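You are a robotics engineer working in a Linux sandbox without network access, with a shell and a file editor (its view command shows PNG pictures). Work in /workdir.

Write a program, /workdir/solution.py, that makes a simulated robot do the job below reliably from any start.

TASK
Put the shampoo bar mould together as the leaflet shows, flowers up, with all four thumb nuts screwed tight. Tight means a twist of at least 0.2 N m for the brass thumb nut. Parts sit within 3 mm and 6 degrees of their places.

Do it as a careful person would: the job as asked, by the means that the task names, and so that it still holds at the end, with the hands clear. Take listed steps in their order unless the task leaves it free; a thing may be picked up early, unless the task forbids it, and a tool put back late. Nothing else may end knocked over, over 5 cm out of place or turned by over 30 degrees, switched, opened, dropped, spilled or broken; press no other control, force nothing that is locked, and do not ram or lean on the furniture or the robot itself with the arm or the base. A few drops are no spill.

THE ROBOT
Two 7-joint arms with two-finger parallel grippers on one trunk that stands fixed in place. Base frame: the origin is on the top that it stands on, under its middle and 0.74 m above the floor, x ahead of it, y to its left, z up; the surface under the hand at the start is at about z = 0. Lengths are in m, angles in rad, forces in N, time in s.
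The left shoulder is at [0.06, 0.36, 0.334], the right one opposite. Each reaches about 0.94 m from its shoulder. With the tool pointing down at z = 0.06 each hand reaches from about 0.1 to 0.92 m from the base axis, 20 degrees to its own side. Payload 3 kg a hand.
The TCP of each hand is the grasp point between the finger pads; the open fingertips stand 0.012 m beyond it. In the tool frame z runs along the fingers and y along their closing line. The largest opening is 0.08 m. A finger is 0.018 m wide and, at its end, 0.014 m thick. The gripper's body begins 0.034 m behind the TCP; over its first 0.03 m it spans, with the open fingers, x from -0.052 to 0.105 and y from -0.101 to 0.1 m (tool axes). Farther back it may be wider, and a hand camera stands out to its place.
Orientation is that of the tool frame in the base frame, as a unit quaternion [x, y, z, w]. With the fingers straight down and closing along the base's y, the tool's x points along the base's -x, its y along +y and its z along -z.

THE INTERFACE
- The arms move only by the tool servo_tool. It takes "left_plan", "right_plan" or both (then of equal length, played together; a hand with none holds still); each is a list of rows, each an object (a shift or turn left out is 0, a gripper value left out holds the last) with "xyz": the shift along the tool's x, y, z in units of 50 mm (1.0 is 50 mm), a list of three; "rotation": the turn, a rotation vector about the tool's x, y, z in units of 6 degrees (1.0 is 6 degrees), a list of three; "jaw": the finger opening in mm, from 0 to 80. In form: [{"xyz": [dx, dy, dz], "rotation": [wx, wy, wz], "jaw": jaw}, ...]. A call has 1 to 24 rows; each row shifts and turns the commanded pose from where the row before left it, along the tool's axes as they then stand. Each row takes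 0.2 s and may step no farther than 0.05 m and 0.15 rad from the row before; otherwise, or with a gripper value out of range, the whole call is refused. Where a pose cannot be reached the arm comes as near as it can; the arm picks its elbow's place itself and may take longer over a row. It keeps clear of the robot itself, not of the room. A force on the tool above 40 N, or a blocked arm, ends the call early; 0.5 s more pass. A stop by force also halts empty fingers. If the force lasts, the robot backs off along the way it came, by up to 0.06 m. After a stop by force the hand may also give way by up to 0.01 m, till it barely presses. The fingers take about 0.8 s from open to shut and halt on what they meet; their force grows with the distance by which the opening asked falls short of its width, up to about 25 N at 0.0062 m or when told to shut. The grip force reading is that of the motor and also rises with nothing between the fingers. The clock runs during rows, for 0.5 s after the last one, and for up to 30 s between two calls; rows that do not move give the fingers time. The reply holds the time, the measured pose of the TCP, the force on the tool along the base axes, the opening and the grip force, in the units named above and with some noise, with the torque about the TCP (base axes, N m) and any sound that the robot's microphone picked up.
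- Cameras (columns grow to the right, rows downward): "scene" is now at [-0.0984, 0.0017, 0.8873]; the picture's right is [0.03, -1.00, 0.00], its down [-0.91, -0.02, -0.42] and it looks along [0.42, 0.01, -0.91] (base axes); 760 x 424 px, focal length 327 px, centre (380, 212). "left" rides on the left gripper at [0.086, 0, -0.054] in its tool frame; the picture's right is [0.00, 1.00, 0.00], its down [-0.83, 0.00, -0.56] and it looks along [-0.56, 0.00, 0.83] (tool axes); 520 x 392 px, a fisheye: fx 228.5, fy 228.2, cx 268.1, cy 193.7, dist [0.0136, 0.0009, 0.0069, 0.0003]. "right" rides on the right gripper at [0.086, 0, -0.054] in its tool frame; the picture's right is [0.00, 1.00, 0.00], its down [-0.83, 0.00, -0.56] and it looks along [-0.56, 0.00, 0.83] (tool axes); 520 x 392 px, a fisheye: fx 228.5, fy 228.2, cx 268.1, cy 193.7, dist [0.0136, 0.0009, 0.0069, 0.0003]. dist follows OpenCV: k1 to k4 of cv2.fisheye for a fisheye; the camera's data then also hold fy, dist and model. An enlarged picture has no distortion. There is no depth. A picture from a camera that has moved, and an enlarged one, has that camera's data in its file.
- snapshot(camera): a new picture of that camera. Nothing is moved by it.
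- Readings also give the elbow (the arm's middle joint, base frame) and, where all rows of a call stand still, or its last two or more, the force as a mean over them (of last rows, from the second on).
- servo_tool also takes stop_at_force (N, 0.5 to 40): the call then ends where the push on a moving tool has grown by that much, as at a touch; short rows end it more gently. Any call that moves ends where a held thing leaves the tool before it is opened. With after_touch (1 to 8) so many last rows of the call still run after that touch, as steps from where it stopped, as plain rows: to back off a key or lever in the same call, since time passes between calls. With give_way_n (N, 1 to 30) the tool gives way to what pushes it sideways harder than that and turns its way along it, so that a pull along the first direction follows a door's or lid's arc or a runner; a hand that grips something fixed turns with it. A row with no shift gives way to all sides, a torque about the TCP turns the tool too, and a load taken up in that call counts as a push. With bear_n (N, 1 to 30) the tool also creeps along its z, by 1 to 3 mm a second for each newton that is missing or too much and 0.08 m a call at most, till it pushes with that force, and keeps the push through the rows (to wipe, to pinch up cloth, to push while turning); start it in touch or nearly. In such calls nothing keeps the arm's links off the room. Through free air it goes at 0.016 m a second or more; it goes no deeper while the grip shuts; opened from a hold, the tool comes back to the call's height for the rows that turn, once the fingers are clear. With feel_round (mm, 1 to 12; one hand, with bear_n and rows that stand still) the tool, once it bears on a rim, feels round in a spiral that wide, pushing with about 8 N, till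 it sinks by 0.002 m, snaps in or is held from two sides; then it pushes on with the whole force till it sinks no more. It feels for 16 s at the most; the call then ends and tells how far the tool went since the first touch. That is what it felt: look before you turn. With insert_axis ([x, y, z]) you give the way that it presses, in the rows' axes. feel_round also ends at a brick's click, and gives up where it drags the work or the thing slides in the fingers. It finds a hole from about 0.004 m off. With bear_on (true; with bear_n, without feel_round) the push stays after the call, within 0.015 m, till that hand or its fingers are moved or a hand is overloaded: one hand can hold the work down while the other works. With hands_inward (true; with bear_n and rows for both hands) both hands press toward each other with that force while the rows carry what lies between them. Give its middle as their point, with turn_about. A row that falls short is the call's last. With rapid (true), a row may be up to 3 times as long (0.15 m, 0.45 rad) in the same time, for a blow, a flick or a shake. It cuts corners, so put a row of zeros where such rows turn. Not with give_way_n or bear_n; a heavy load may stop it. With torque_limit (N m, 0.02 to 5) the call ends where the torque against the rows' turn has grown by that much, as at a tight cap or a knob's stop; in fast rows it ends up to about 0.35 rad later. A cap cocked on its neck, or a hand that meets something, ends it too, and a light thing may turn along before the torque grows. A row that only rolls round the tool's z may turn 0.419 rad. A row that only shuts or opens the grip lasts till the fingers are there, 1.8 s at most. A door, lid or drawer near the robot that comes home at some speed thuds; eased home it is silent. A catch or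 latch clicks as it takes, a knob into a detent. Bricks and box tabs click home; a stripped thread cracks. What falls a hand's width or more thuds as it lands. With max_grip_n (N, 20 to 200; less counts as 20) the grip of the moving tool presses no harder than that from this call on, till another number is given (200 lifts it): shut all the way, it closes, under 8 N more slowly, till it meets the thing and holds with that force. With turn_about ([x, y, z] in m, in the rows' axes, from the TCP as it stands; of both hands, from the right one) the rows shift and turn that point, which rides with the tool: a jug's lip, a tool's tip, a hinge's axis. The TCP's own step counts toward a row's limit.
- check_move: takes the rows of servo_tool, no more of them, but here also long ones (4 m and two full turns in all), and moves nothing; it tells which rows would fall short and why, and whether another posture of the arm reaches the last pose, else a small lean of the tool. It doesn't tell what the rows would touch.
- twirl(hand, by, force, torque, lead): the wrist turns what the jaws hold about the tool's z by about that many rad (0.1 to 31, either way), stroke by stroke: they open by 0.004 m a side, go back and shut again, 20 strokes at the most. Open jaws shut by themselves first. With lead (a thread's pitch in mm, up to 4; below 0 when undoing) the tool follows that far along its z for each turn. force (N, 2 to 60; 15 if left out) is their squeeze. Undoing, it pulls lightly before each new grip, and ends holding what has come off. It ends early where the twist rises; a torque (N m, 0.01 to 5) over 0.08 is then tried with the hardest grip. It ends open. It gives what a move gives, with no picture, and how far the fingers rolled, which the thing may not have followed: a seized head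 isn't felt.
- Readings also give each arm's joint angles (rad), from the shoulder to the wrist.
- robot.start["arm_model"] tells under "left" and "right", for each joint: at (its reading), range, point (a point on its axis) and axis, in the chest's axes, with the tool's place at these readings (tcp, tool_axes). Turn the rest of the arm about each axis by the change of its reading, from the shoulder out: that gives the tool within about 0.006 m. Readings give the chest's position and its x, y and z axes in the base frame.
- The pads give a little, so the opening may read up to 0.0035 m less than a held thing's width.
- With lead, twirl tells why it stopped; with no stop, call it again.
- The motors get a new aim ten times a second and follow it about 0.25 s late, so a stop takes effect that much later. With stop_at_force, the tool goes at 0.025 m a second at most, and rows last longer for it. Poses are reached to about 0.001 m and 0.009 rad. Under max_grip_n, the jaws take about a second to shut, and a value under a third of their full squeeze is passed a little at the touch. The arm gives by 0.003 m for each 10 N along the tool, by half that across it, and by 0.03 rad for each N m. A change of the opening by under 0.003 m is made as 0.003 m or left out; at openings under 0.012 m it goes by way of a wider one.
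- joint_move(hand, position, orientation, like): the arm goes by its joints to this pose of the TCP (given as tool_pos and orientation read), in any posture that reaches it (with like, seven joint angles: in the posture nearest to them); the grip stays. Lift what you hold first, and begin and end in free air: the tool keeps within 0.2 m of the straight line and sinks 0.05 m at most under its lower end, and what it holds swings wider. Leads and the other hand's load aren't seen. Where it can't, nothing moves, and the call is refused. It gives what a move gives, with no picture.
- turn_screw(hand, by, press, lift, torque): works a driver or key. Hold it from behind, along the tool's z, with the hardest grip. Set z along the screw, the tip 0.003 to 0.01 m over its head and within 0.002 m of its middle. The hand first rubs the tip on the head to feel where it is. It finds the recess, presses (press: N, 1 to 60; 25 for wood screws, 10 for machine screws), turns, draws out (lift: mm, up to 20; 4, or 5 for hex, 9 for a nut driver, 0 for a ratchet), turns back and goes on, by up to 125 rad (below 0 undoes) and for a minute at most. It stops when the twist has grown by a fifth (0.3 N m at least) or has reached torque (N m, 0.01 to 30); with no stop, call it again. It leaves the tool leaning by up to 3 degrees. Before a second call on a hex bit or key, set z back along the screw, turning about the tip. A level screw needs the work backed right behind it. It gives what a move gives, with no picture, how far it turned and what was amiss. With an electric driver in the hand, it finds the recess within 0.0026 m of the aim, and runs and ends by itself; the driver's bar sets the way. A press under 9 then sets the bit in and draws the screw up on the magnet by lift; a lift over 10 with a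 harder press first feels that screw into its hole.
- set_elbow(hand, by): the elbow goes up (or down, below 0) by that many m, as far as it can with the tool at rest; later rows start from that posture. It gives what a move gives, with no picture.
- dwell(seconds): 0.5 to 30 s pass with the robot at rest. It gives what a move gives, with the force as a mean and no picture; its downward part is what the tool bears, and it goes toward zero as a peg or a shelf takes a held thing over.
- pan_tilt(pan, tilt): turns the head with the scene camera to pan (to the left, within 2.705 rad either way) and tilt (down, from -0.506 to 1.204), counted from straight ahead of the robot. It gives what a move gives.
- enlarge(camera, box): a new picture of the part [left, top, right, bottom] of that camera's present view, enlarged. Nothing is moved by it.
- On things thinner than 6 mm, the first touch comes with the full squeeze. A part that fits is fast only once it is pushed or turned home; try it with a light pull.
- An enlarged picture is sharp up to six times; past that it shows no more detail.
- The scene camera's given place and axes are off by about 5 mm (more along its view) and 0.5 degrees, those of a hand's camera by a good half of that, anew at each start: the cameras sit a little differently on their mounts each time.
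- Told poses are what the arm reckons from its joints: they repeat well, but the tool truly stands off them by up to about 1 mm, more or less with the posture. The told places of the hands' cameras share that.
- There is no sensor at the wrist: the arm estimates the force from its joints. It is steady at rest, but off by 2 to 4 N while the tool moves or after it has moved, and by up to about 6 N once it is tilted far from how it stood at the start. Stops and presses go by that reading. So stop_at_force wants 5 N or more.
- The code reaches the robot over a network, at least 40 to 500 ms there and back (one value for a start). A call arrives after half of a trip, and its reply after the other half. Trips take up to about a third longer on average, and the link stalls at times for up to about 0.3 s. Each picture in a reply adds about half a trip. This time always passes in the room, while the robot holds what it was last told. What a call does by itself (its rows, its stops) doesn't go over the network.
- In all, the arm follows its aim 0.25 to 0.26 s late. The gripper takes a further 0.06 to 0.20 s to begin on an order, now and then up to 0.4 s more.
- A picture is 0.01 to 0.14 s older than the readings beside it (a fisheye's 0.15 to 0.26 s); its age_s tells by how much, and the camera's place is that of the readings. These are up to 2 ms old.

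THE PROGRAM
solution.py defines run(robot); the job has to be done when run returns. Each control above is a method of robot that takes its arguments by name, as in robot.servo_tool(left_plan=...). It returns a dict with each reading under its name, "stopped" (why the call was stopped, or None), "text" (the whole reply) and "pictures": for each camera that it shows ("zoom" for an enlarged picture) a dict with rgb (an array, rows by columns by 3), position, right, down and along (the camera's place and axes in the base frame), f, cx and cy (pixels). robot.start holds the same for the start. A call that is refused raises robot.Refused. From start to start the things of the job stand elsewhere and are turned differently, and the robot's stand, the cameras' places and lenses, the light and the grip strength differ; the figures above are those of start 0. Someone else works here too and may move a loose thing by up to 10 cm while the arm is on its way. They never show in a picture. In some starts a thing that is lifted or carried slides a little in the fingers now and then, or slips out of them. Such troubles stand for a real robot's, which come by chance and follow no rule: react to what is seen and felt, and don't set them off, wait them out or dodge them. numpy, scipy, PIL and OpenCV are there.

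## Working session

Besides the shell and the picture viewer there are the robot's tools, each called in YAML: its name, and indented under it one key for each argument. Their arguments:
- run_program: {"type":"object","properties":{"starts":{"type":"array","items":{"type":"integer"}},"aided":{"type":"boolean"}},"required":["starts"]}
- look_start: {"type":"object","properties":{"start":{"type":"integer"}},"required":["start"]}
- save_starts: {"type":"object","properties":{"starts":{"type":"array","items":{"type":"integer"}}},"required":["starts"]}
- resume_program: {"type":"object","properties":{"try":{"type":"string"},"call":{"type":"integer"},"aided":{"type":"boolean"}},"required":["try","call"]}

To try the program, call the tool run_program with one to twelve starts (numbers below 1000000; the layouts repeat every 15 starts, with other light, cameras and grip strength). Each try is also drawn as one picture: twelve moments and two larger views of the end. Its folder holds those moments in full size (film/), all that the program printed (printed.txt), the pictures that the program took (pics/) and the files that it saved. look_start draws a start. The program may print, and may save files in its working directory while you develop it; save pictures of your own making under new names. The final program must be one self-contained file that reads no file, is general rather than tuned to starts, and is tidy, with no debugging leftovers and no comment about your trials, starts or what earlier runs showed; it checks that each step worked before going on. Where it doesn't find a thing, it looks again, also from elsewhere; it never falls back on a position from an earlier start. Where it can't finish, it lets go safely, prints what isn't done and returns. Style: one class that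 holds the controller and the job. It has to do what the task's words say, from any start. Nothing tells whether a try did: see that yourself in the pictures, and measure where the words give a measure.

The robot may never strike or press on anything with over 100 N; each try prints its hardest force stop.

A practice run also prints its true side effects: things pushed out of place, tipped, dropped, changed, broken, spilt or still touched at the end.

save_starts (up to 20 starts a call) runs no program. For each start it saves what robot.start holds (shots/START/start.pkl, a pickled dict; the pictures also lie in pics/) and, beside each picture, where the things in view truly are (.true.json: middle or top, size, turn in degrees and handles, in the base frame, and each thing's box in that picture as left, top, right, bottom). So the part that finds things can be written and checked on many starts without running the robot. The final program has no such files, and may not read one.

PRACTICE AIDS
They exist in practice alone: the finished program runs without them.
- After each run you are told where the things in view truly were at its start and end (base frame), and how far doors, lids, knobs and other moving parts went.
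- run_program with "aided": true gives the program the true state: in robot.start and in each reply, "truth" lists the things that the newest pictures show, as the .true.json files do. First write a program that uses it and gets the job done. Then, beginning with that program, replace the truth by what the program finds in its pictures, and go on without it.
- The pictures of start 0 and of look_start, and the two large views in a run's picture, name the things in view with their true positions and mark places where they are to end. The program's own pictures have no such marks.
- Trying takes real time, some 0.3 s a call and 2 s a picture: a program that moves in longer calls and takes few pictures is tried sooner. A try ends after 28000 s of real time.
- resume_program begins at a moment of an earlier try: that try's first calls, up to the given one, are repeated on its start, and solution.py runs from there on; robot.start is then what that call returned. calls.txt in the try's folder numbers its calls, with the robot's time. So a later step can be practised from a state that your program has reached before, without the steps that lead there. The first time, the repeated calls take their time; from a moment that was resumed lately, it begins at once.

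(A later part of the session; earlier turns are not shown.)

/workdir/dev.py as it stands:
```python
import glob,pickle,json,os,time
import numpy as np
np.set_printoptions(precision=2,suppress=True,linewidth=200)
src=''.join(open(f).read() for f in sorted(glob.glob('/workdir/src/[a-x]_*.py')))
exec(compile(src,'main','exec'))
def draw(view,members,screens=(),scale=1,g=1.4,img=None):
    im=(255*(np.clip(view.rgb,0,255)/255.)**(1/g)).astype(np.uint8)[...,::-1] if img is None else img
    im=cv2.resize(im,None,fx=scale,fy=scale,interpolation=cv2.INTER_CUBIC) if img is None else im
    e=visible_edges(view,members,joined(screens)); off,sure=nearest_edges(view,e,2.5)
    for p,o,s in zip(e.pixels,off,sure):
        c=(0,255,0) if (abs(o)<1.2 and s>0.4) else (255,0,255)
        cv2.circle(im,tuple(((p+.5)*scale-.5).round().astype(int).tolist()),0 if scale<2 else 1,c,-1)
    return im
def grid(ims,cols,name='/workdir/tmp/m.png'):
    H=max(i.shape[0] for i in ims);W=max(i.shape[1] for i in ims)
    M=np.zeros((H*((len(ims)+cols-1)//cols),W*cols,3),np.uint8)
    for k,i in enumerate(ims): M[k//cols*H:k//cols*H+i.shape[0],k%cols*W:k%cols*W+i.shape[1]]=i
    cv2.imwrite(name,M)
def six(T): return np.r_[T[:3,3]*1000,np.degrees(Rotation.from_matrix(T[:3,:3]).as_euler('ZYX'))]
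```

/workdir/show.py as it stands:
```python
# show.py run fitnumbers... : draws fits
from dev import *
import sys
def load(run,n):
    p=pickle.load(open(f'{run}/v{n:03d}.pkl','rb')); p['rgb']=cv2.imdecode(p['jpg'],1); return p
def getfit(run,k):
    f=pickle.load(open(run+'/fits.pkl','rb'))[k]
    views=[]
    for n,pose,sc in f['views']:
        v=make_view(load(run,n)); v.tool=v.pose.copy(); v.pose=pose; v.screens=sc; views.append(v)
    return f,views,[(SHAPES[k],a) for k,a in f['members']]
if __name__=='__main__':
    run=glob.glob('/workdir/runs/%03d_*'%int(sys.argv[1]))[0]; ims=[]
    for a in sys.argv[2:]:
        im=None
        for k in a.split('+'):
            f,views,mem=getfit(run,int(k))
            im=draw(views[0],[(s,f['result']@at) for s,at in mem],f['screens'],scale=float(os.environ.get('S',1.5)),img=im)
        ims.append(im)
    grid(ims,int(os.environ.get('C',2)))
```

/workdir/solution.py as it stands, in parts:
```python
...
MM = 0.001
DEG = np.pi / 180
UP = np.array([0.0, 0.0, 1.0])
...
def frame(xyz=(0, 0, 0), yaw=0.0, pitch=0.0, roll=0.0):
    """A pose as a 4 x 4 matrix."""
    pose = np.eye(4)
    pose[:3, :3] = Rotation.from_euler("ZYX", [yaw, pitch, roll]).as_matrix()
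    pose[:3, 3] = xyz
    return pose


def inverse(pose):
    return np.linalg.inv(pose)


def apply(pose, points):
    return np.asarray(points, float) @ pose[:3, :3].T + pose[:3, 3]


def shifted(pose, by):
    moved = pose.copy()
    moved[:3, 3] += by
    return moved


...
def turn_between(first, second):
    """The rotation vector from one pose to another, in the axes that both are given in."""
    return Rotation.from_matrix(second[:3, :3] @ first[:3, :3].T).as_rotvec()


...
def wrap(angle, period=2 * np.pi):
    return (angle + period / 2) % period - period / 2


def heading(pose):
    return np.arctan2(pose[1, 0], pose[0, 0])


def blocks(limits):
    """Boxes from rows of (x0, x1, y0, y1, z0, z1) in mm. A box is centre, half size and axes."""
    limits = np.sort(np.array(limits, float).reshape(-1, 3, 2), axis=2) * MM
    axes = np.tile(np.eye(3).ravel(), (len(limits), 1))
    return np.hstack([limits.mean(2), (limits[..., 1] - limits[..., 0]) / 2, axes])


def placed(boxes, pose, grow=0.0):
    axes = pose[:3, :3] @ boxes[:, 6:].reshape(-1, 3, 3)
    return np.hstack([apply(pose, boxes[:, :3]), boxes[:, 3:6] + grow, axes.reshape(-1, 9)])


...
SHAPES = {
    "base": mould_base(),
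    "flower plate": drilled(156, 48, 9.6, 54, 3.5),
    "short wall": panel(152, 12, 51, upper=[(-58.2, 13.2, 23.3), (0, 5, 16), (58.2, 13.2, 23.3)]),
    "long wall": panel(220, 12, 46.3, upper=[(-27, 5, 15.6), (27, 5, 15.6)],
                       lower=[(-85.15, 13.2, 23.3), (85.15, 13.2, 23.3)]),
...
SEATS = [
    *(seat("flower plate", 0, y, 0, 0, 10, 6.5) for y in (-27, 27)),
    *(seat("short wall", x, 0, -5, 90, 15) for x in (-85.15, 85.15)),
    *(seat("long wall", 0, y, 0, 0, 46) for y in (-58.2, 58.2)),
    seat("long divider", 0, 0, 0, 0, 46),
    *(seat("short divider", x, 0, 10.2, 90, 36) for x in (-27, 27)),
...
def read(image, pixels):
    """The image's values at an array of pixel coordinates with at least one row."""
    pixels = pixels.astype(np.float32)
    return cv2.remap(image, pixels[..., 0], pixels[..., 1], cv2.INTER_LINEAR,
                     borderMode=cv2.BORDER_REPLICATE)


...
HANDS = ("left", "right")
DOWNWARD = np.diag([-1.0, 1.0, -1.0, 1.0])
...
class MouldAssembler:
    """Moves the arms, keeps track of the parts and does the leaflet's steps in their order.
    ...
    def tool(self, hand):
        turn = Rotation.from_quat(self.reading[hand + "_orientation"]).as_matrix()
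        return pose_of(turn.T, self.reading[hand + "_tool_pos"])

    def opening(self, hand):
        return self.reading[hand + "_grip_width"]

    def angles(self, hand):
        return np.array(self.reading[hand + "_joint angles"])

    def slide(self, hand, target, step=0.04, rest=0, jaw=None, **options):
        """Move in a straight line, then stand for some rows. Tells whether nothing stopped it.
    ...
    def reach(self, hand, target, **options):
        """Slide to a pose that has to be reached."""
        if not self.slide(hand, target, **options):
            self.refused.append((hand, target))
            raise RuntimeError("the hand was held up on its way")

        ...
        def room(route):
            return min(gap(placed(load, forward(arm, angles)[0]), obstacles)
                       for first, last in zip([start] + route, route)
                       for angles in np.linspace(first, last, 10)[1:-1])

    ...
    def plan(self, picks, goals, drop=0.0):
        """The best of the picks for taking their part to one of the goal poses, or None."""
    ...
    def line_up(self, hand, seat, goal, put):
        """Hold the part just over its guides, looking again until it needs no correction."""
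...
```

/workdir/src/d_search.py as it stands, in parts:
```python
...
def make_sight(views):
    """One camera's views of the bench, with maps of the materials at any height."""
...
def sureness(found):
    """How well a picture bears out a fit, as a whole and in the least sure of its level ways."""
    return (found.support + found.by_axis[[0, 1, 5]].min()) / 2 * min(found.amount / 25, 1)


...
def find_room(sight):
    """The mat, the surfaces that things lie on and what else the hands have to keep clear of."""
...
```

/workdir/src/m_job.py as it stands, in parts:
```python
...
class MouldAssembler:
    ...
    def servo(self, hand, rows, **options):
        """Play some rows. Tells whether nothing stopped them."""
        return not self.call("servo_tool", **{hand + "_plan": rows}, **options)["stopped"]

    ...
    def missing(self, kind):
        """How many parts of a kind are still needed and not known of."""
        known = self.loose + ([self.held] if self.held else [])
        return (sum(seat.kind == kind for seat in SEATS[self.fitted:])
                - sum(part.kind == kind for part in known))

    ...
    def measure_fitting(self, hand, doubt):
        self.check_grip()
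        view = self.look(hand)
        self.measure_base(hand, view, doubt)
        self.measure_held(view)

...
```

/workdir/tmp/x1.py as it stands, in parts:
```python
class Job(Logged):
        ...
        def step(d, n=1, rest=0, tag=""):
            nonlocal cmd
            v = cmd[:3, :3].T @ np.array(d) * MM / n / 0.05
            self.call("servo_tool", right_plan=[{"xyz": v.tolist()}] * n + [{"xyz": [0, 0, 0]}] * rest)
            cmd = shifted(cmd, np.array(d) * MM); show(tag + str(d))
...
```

View /workdir/tmp/m.png

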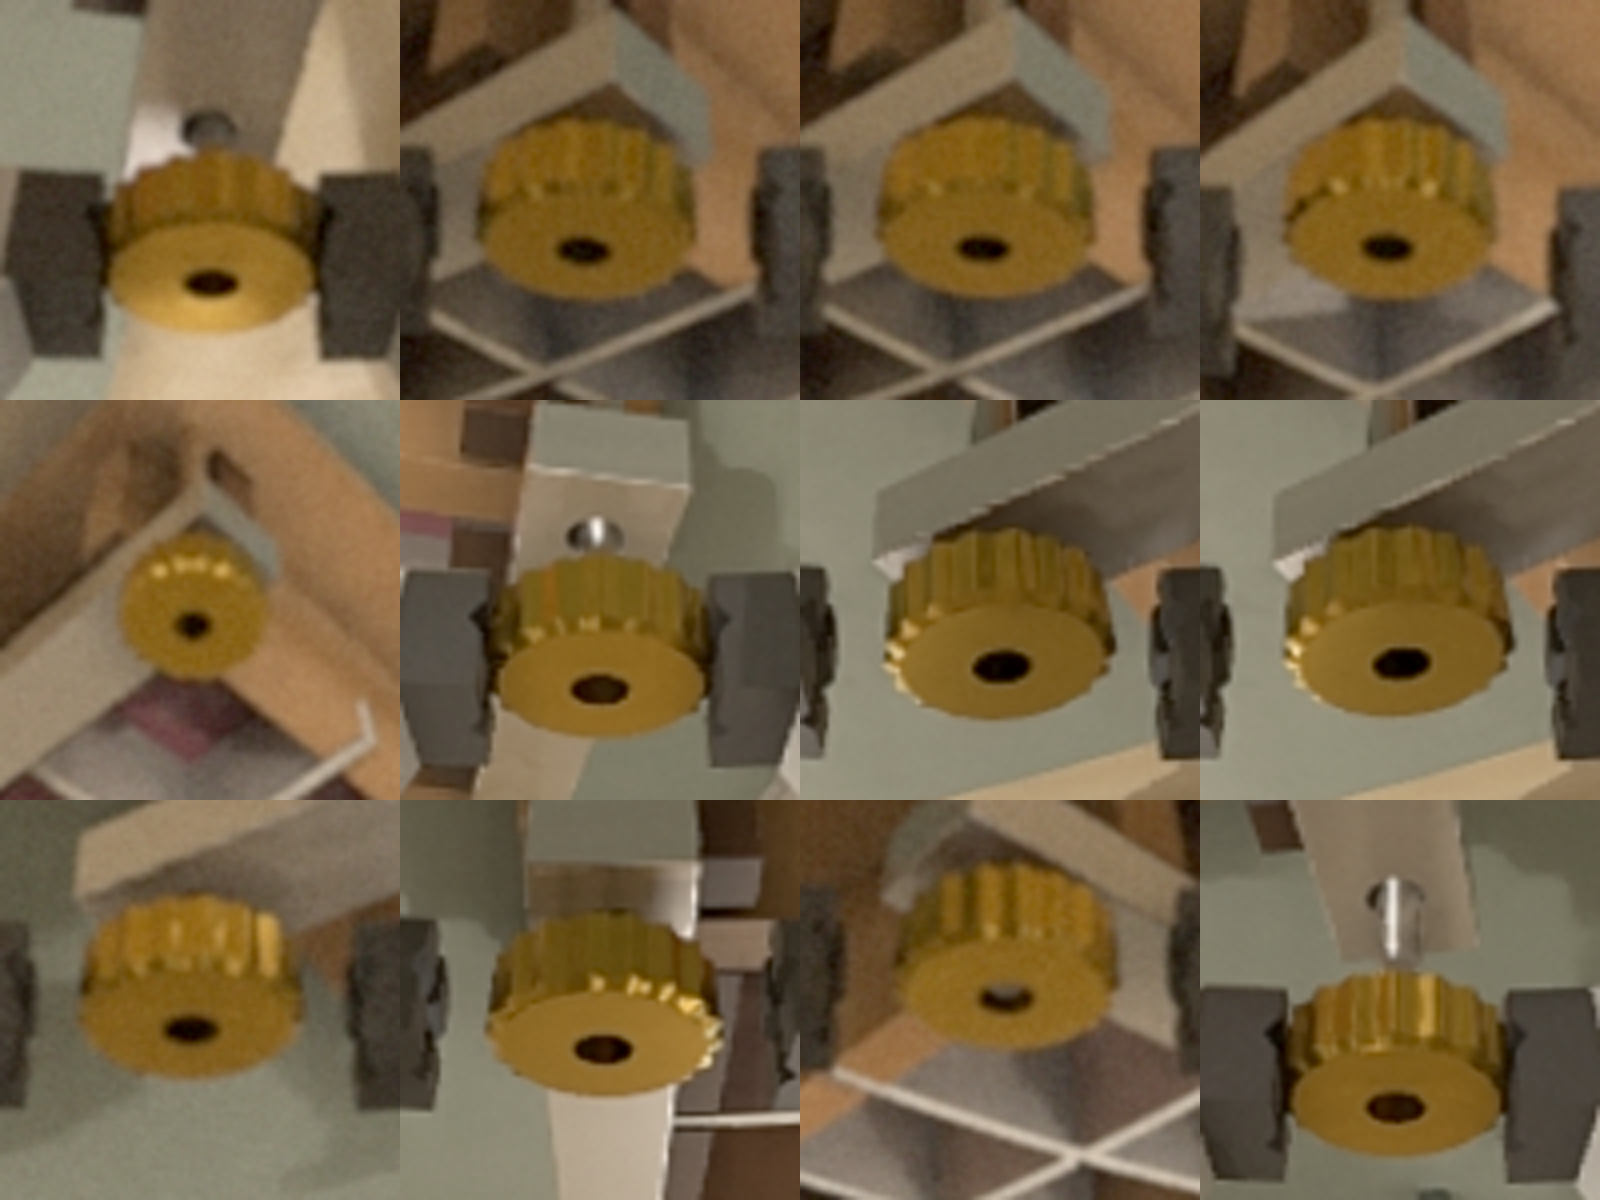

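```bash
cd /workdir && rm src/z_aided.py && cat > src/y_log.py <<'E'


# ================================================================ development only
import pickle, traceback, time as _time, sys, base64, zlib
np.set_printoptions(precision=1, suppress=True, linewidth=220)
LOG = open("log.txt", "w")
def log(*a):
    print(*a, file=LOG, flush=True)
def six(T): return np.r_[T[:3, 3] * 1000, np.degrees(Rotation.from_matrix(T[:3, :3]).as_euler("ZYX"))]
NAMES = {"mould base": "base", "brass thumb nut": "thumb nut"}
COUNT = Record(calls=0, views=0, fits=[], truth=None)
CAP = 1e9
MAX_MISHAPS = 9
QUIET = {"fit_mount"}
_make_view, _fit = make_view, fit
def make_view(picture):
    view = _make_view(picture)
    view.number = COUNT.views = COUNT.views + 1
    pickle.dump({**{k: v for k, v in picture.items() if k != "rgb"}, "jpg": cv2.imencode(".png", np.asarray(picture["rgb"]))[1], "truth": COUNT.truth}, open("v%03d.pkl" % view.number, "wb"))
    return view
def kind_of(form): return next((k for k, v in SHAPES.items() if v is form), "?")
def truths(kind): return [x for x in COUNT.truth or () if NAMES.get(x["name"], x["name"]) == kind]
def versus(kind, pose):
    c, th = apply(pose, SHAPES[kind].middle + (0.0352 * UP if kind == "base" else 0)), truths(kind)
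    if not th: return ""
    x = min(th, key=lambda x: np.linalg.norm(c - x["centre"]))
    return "truth-est %s yaw %.1f tilt %s" % ((x["centre"] - c) * 1000, wrap(x["yaw"] - heading(pose) / DEG, 180), x["tilt"])
def fit(views, members, pose, doubt, screens=(), axes=np.eye(3), rough=True):
    r = _fit(views, members, pose, doubt, screens, axes, rough)
    callers = [sys._getframe(k).f_code.co_name for k in (1, 2, 3)]
    if set(callers) & QUIET: return r
    kind = kind_of(members[0][0])
    COUNT.fits.append(dict(views=[(v.number, v.pose, v.screens) for v in views], members=[(kind_of(f), a) for f, a in members], pose=pose, doubt=doubt, screens=list(screens), axes=axes, rough=rough, result=r.pose))
    d = np.r_[axes.T @ (r.pose[:3, 3] - pose[:3, 3]) * 1000, np.degrees(axes.T @ turn_between(pose, r.pose))]
    who = next((c for c in callers if c not in ("fit_resting", "<genexpr>", "<listcomp>", "near")), "")
    log("    fit#%d v%s %s %s %s d %s sup %.2f sure %.2f n %.0f" % (len(COUNT.fits) - 1, ",".join(str(v.number) for v in views), who, kind, six(r.pose), d, r.support, sureness(r), r.amount), versus(kind, r.pose))
    return r
class Quit(Exception): pass
STATE = "arms body head_error working held room base holders loose fitted refused".split()

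class Logged(MouldAssembler):
    mishaps = 0
    def call(self, control, **a):
        if self.reading["time"] > CAP: raise Quit("time cap")
        try:
            r = super().call(control, **a)
        except RuntimeError as e:
            COUNT.calls += 1
            log("  REFUSED", e, a if control == "joint_move" else ""); raise
        COUNT.calls += 1
        if r.get("truth") is not None and r.get("pictures"): COUNT.truth = r["truth"]
        h = a.get("hand") or next((h for h in HANDS if h + "_plan" in a), None)
        if h:
            extra = {k: v for k, v in a.items() if k not in ("hand", "position", "orientation", "like") and "plan" not in k}
            if "like" in a and np.abs(self.angles(h) - a["like"]).max() > 0.1: extra["unlike"] = (self.angles(h) - a["like"]).round(2).tolist()
            t = r["text"]
            log("  %d %.1fs %s %s %s w %.1f F %s T %s %s %s" % (COUNT.calls, r["time"], control[:5], h[0], six(self.tool(h) @ DOWNWARD), self.opening(h) * 1000, np.array(r[h + "_contact_force"]), np.round(r[h + "_wrist_torque"], 2).tolist(), extra or "", "STOP " + r["stopped"][:110] if r["stopped"] else ""))
            odd = [l for l in t.split("\n") if l and not l.startswith(("left_", "right_", "time", "chest", "head", "truth", "right joints", "left joints", "hardest", "stops so", "stopped in"))]
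            if odd: log("      |", " / ".join(odd)[:600])
        return r
    def take(self, plan):
        log("TAKE", plan.part.kind, six(plan.part.pose), plan.hand, "grip", six(plan.grip.pose @ DOWNWARD), "roll %.0f cost %.1f open %.0f/%.0f drop %.1f" % (plan.grip.roll / DEG, plan.cost, plan.pick.opening / MM, plan.put.opening / MM, plan.put.height / MM), "goal", six(plan.goal))
        return super().take(plan)
    def survey(self):
        super().survey()
        log("SURVEY missing", [k for k in KINDS if self.missing(k)])
        for p in self.loose: log("     ", p.kind, six(p.pose), versus(p.kind, p.pose))
    def measure_seated(self, hand, seat, doubt):
        pose = super().measure_seated(hand, seat, doubt)
        log("    proud %.1f" % (self.proud(seat, pose) / MM))
        return pose
    def persist(self, step):
        name = getattr(step, "func", step).__name__
        kind = step.args[0].kind if hasattr(step, "args") else ""
        def logged():
            try:
                step()
            except RuntimeError as e:
                log("MISHAP", e, [(x["centre"], x["yaw"], x["tilt"]) for x in truths(kind)]); print("mishap at call", COUNT.calls, name, kind, ":", e)
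                self.mishaps += 1
                if self.mishaps > MAX_MISHAPS: raise Quit("too many mishaps")
                raise
        t = _time.time()
        try:
            return super().persist(logged)
        finally:
            pickle.dump(COUNT.fits, open("fits.pkl", "wb"))
            pickle.dump({k: getattr(self, k) for k in STATE}, open("state%03d.pkl" % COUNT.calls, "wb"))
            log("DONE", name, kind, "fitted", self.fitted, "call", COUNT.calls, "t %.0f real %.0f s" % (self.reading["time"], _time.time() - t))
    def recover(self):
        try:
            super().recover()
        except RuntimeError as e:
            log("RECOVERY FAILED", e); print("recovery failed at call", COUNT.calls, e); raise
    def calibrate(self, hand):
        super().calibrate(hand)
        log("MOUNT", hand, six(self.arms[hand].mount), six(self.base))

def revive(robot, blob, cls=None):
    job = (cls or Job).__new__(cls or Job)
    job.robot, job.reading = robot, robot.start
    vars(job).update(pickle.loads(zlib.decompress(base64.b64decode(blob))))
    if "left_tool_pos" not in job.reading: job.call("dwell", seconds=0.5)
    for h in HANDS: job.arms[h].aim = job.tool(h)
    return job

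def main(robot):
    job = Job(robot)
    return job, job.work

def run(robot):
    job, work = main(robot)
    try:
        work()
    except Quit as e:
        print("QUIT", e)
    except Exception:
        print(traceback.format_exc()[-900:])
    print("fitted", job.fitted, "calls", COUNT.calls, "views", COUNT.views, "time", job.reading["time"])
    pickle.dump(COUNT.fits, open("fits.pkl", "wb"))
Job = Logged
E
cat > build.sh <<'E'
#!/bin/bash
# build.sh log|final|extra.py [state.pkl]
cd /workdir
case $1 in
 log) cat src/[a-x]_*.py src/y_log.py > solution.py;;
 final) cat src/[a-x]_*.py > solution.py;;
 *) cat src/[a-x]_*.py src/y_log.py $1 > solution.py
    [ -n "$2" ] && python -c "
import base64,zlib,sys
print('BLOB = %r' % base64.b64encode(zlib.compress(open('$2','rb').read())).decode())" >> solution.py;;
esac
python -c "import ast;ast.parse(open('solution.py').read())" && wc -l solution.py
E
cat > t24.py <<'E'
# state for a resume of 013_start0 at call 294
from show import *
C=pickle.load(open('tmp/colours.pkl','rb'))
st=pickle.load(open('shots/0/start.pkl','rb'))
job=MouldAssembler(Record(start=st))
run='runs/014_start106'
views=[make_view(load(run,k)) for k in range(2,6)]
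for v in views: v.pose=inverse(C[run]['G'])@v.pose
job.room=find_room(make_sight(views)); print(six(job.room.mat.pose))
truth=json.load(open('shots/0/pics/000_scene.true.json'))['things']
sh=frame((np.array([0.367,0.110,0])-job.room.mat.pose[:3,3])*[1,1,0])
r=job.room; r.mat.pose=sh@r.mat.pose; r.bench=placed(r.bench,sh); r.fixtures=placed(r.fixtures,sh)
job.base=frame([0.307,0.1045,0.0082],166.3*DEG); job.fitted=11
job.loose=[Record(kind='thumb nut',pose=frame([x*MM,y*MM,0])) for x,y in ((121,-136),(240,-320),(125,-241))]
job.arms['left'].mount=frame(np.array([-0.3,1.4,2.1])*MM,-0.1*DEG,-0.2*DEG,0)
job.arms['right'].mount=frame(np.array([-2.4,1.3,1.5])*MM,0.1*DEG,0,0)
g=inverse(frame([0,0,14.5*MM],80*DEG)@DOWNWARD)
job.held=Record(kind='thumb nut',hand='right',pose=g,gripped=g); job.working='right'
job.holders=blocks([(420,480,30,190,8,18)])
for s in SEATS[11:]: print(six(job.base@s.pose))
STATE = "arms body head_error working held room base holders loose fitted refused".split()
pickle.dump({k:getattr(job,k) for k in STATE},open('tmp/state_013.pkl','wb'))
E
python t24.py; grep MOUNT runs/013_start0/log.txt
cat > tmp/x2.py <<'E'

def main(robot):
    job = revive(robot, BLOB)
    def work():
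        hand, seat = "right", SEATS[11]
        job.measure_fitting(hand, 2)
        goal = inverse(job.base) @ job.tool(hand) @ job.held.pose
        goal = seat.pose @ frame(yaw=heading(goal))
        def proud():
            return job.proud(seat, job.tool(hand) @ job.held.pose) / MM
        def off():
            return ((job.tool(hand) @ job.held.pose)[:2, 3] - (job.base @ seat.pose)[:2, 3]) / MM
        for dx, dy, cure in [(0, 0, 0), (0.6, 0, 0), (1.2, 0, 1), (-1.2, 0, 2), (0, 1.2, 1), (0, -1.2, 2), (1.3, 1.3, 1), (-1.3, -1.3, 2), (0, 0, 1)]:
            put = job.line_up(hand, seat, goal)
            aside = np.array([dx, dy, 0]) * MM
            job.reach(hand, shifted(put.ready, aside - 3 * MM * UP))
            job.slide(hand, shifted(put.tool, aside - MM * UP), step=0.005, stop_at_force=9)
            p0 = proud()
            job.measure_fitting(hand, 1)
            print("push", dx, dy, "proud %.1f/%.1f" % (p0, proud()), "off", off())
            log("PUSH", dx, dy, "proud %.1f/%.1f" % (p0, proud()), "off", off())
            if proud() > 7 and cure:
                if cure == 1:
                    job.servo(hand, [{"xyz": [0, 0, 0]}] * 2, bear_n=8, feel_round=2)
                else:
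                    a = np.arange(23) * 2 * np.pi / 7
                    pts = np.c_[np.cos(a), np.sin(a)] * (2.0 * np.minimum(np.arange(23), 22 - np.arange(23)) / 11)[:, None]
                    job.servo(hand, [{"xyz": [*(d / 50), 0]} for d in np.diff(pts, axis=0)], bear_n=6)
                job.arms[hand].aim = job.tool(hand)
                p0 = proud()
                job.measure_fitting(hand, 1)
                print("  cure", cure, "proud %.1f/%.1f" % (p0, proud()), "off", off(), "t", job.reading["time"])
                log("CURE", cure, "proud %.1f/%.1f" % (p0, proud()), "off", off())
            job.slide(hand, shifted(job.arms[hand].aim, (put.ready - job.tool(hand))[2, 3] * UP), step=0.01, stop_at_force=15)
    return job, work
E
./build.sh tmp/x2.py tmp/state_013.pkl
```

```text
[367.51 111.39  -0.06   0.04   0.14   0.05]
[422.3  154.82  86.7  166.3    0.     0.  ]
[386.21   6.76  86.7  166.3    0.     0.  ]
[227.79 202.24  86.7  166.3    0.     0.  ]
[191.7   54.18  86.7  166.3    0.     0.  ]
MOUNT left [-0.3  1.4  2.1 -0.1 -0.2  0. ] [306.8 103.9   8.2 166.5  -0.   -0. ]
MOUNT right [-2.4  1.3  1.5  0.1  0.  -0. ] [307.  103.8   8.2 166.3  -0.    0. ]
1731 solution.py
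```

resume_program:
  try: "013_start0"
  call: 294
  aided: true

```text
start 0: the program ran to its end; ended at 554 s after 63 calls; force stops 0; side effects: mo nut0 is still touched; picture: runs/015_start0/film.png
truly, at the start (base frame, m): mould base middle [0.307, 0.104, 0.053], turned 167.0 degrees; flower plate middle [0.428, -0.07, 0.013], turned 0.0 degrees; short wall middle [0.368, 0.372, 0.034], turned 0.0 degrees; long wall middle [0.368, 0.28, 0.031], turned 0.0 degrees; short divider middle [0.428, -0.205, 0.026], turned 0.0 degrees; clamp bar middle [0.458, 0.498, 0.014], turned -18.0 degrees; flower plate middle [0.428, -0.148, 0.013], turned 0.0 degrees; short wall middle [0.368, 0.418, 0.034], turned 0.0 degrees; long wall middle [0.368, 0.326, 0.031], turned 0.0 degrees; short divider middle [0.428, -0.252, 0.026], turned 0.0 degrees; clamp bar middle [0.308, -0.15, 0.014], turned -90.0 degrees; long divider middle [0.493, 0.11, 0.031], turned -90.0 degrees; brass thumb nut middle [0.269, -0.045, 0.015], turned -5.0 degrees; brass thumb nut middle [0.121, -0.136, 0.007], turned 20.0 degrees; brass thumb nut middle [0.24, -0.32, 0.007], turned 108.0 degrees; brass thumb nut middle [0.125, -0.241, 0.007], turned 83.0 degrees
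truly, at the end (base frame, m): mould base middle [0.307, 0.104, 0.053], turned 167.0 degrees; flower plate middle [0.313, 0.131, 0.033], turned -13.0 degrees; short wall middle [0.389, 0.085, 0.049], turned -103.0 degrees; long wall middle [0.32, 0.16, 0.051], turned -13.0 degrees; short divider middle [0.333, 0.098, 0.056], turned 77.0 degrees; clamp bar middle [0.21, 0.128, 0.081], turned -103.0 degrees; flower plate middle [0.301, 0.078, 0.033], turned 167.0 degrees; short wall middle [0.224, 0.124, 0.049], turned -103.0 degrees; long wall middle [0.294, 0.048, 0.051], turned 167.0 degrees; short divider middle [0.281, 0.111, 0.056], turned 77.0 degrees; clamp bar middle [0.404, 0.081, 0.081], turned -103.0 degrees; long divider middle [0.307, 0.104, 0.051], turned -13.0 degrees; brass thumb nut middle [0.421, 0.156, 0.112], turned -6.0 degrees; brass thumb nut middle [0.121, -0.136, 0.007], turned 20.0 degrees; brass thumb nut middle [0.24, -0.32, 0.007], turned 108.0 degrees; brass thumb nut middle [0.125, -0.241, 0.007], turned 83.0 degrees
push 0 0 proud 10.3/8.9 off [0.6 1.6]
push 0.6 0 proud 8.8/8.9 off [0.8 0.1]
push 1.2 0 proud 8.6/8.8 off [1.4 0.5]
  cure 1 proud 5.3/4.8 off [0.9 0.8] t 492.3
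push -1.2 0 proud 10.9/11.1 off [-3.   2.4]
  cure 2 proud 11.0/11.0 off [-2.7  2.9] t 506.0
push 0 1.2 proud 5.5/5.5 off [0.8 0. ]
push 0 -1.2 proud 6.1/5.8 off [ 0.6 -0. ]
push 1.3 1.3 proud 9.9/10.0 off [1.3 0.5]
  cure 1 proud 5.5/5.9 off [ 0.5 -0.1] t 539.1
push -1.3 -1.3 proud 6.3/5.8 off [0.8 0.1]
push 0 0 proud 6.0/5.6 off [0.6 0.4]
fitted 11 calls 63 views 23 time 553.8
```

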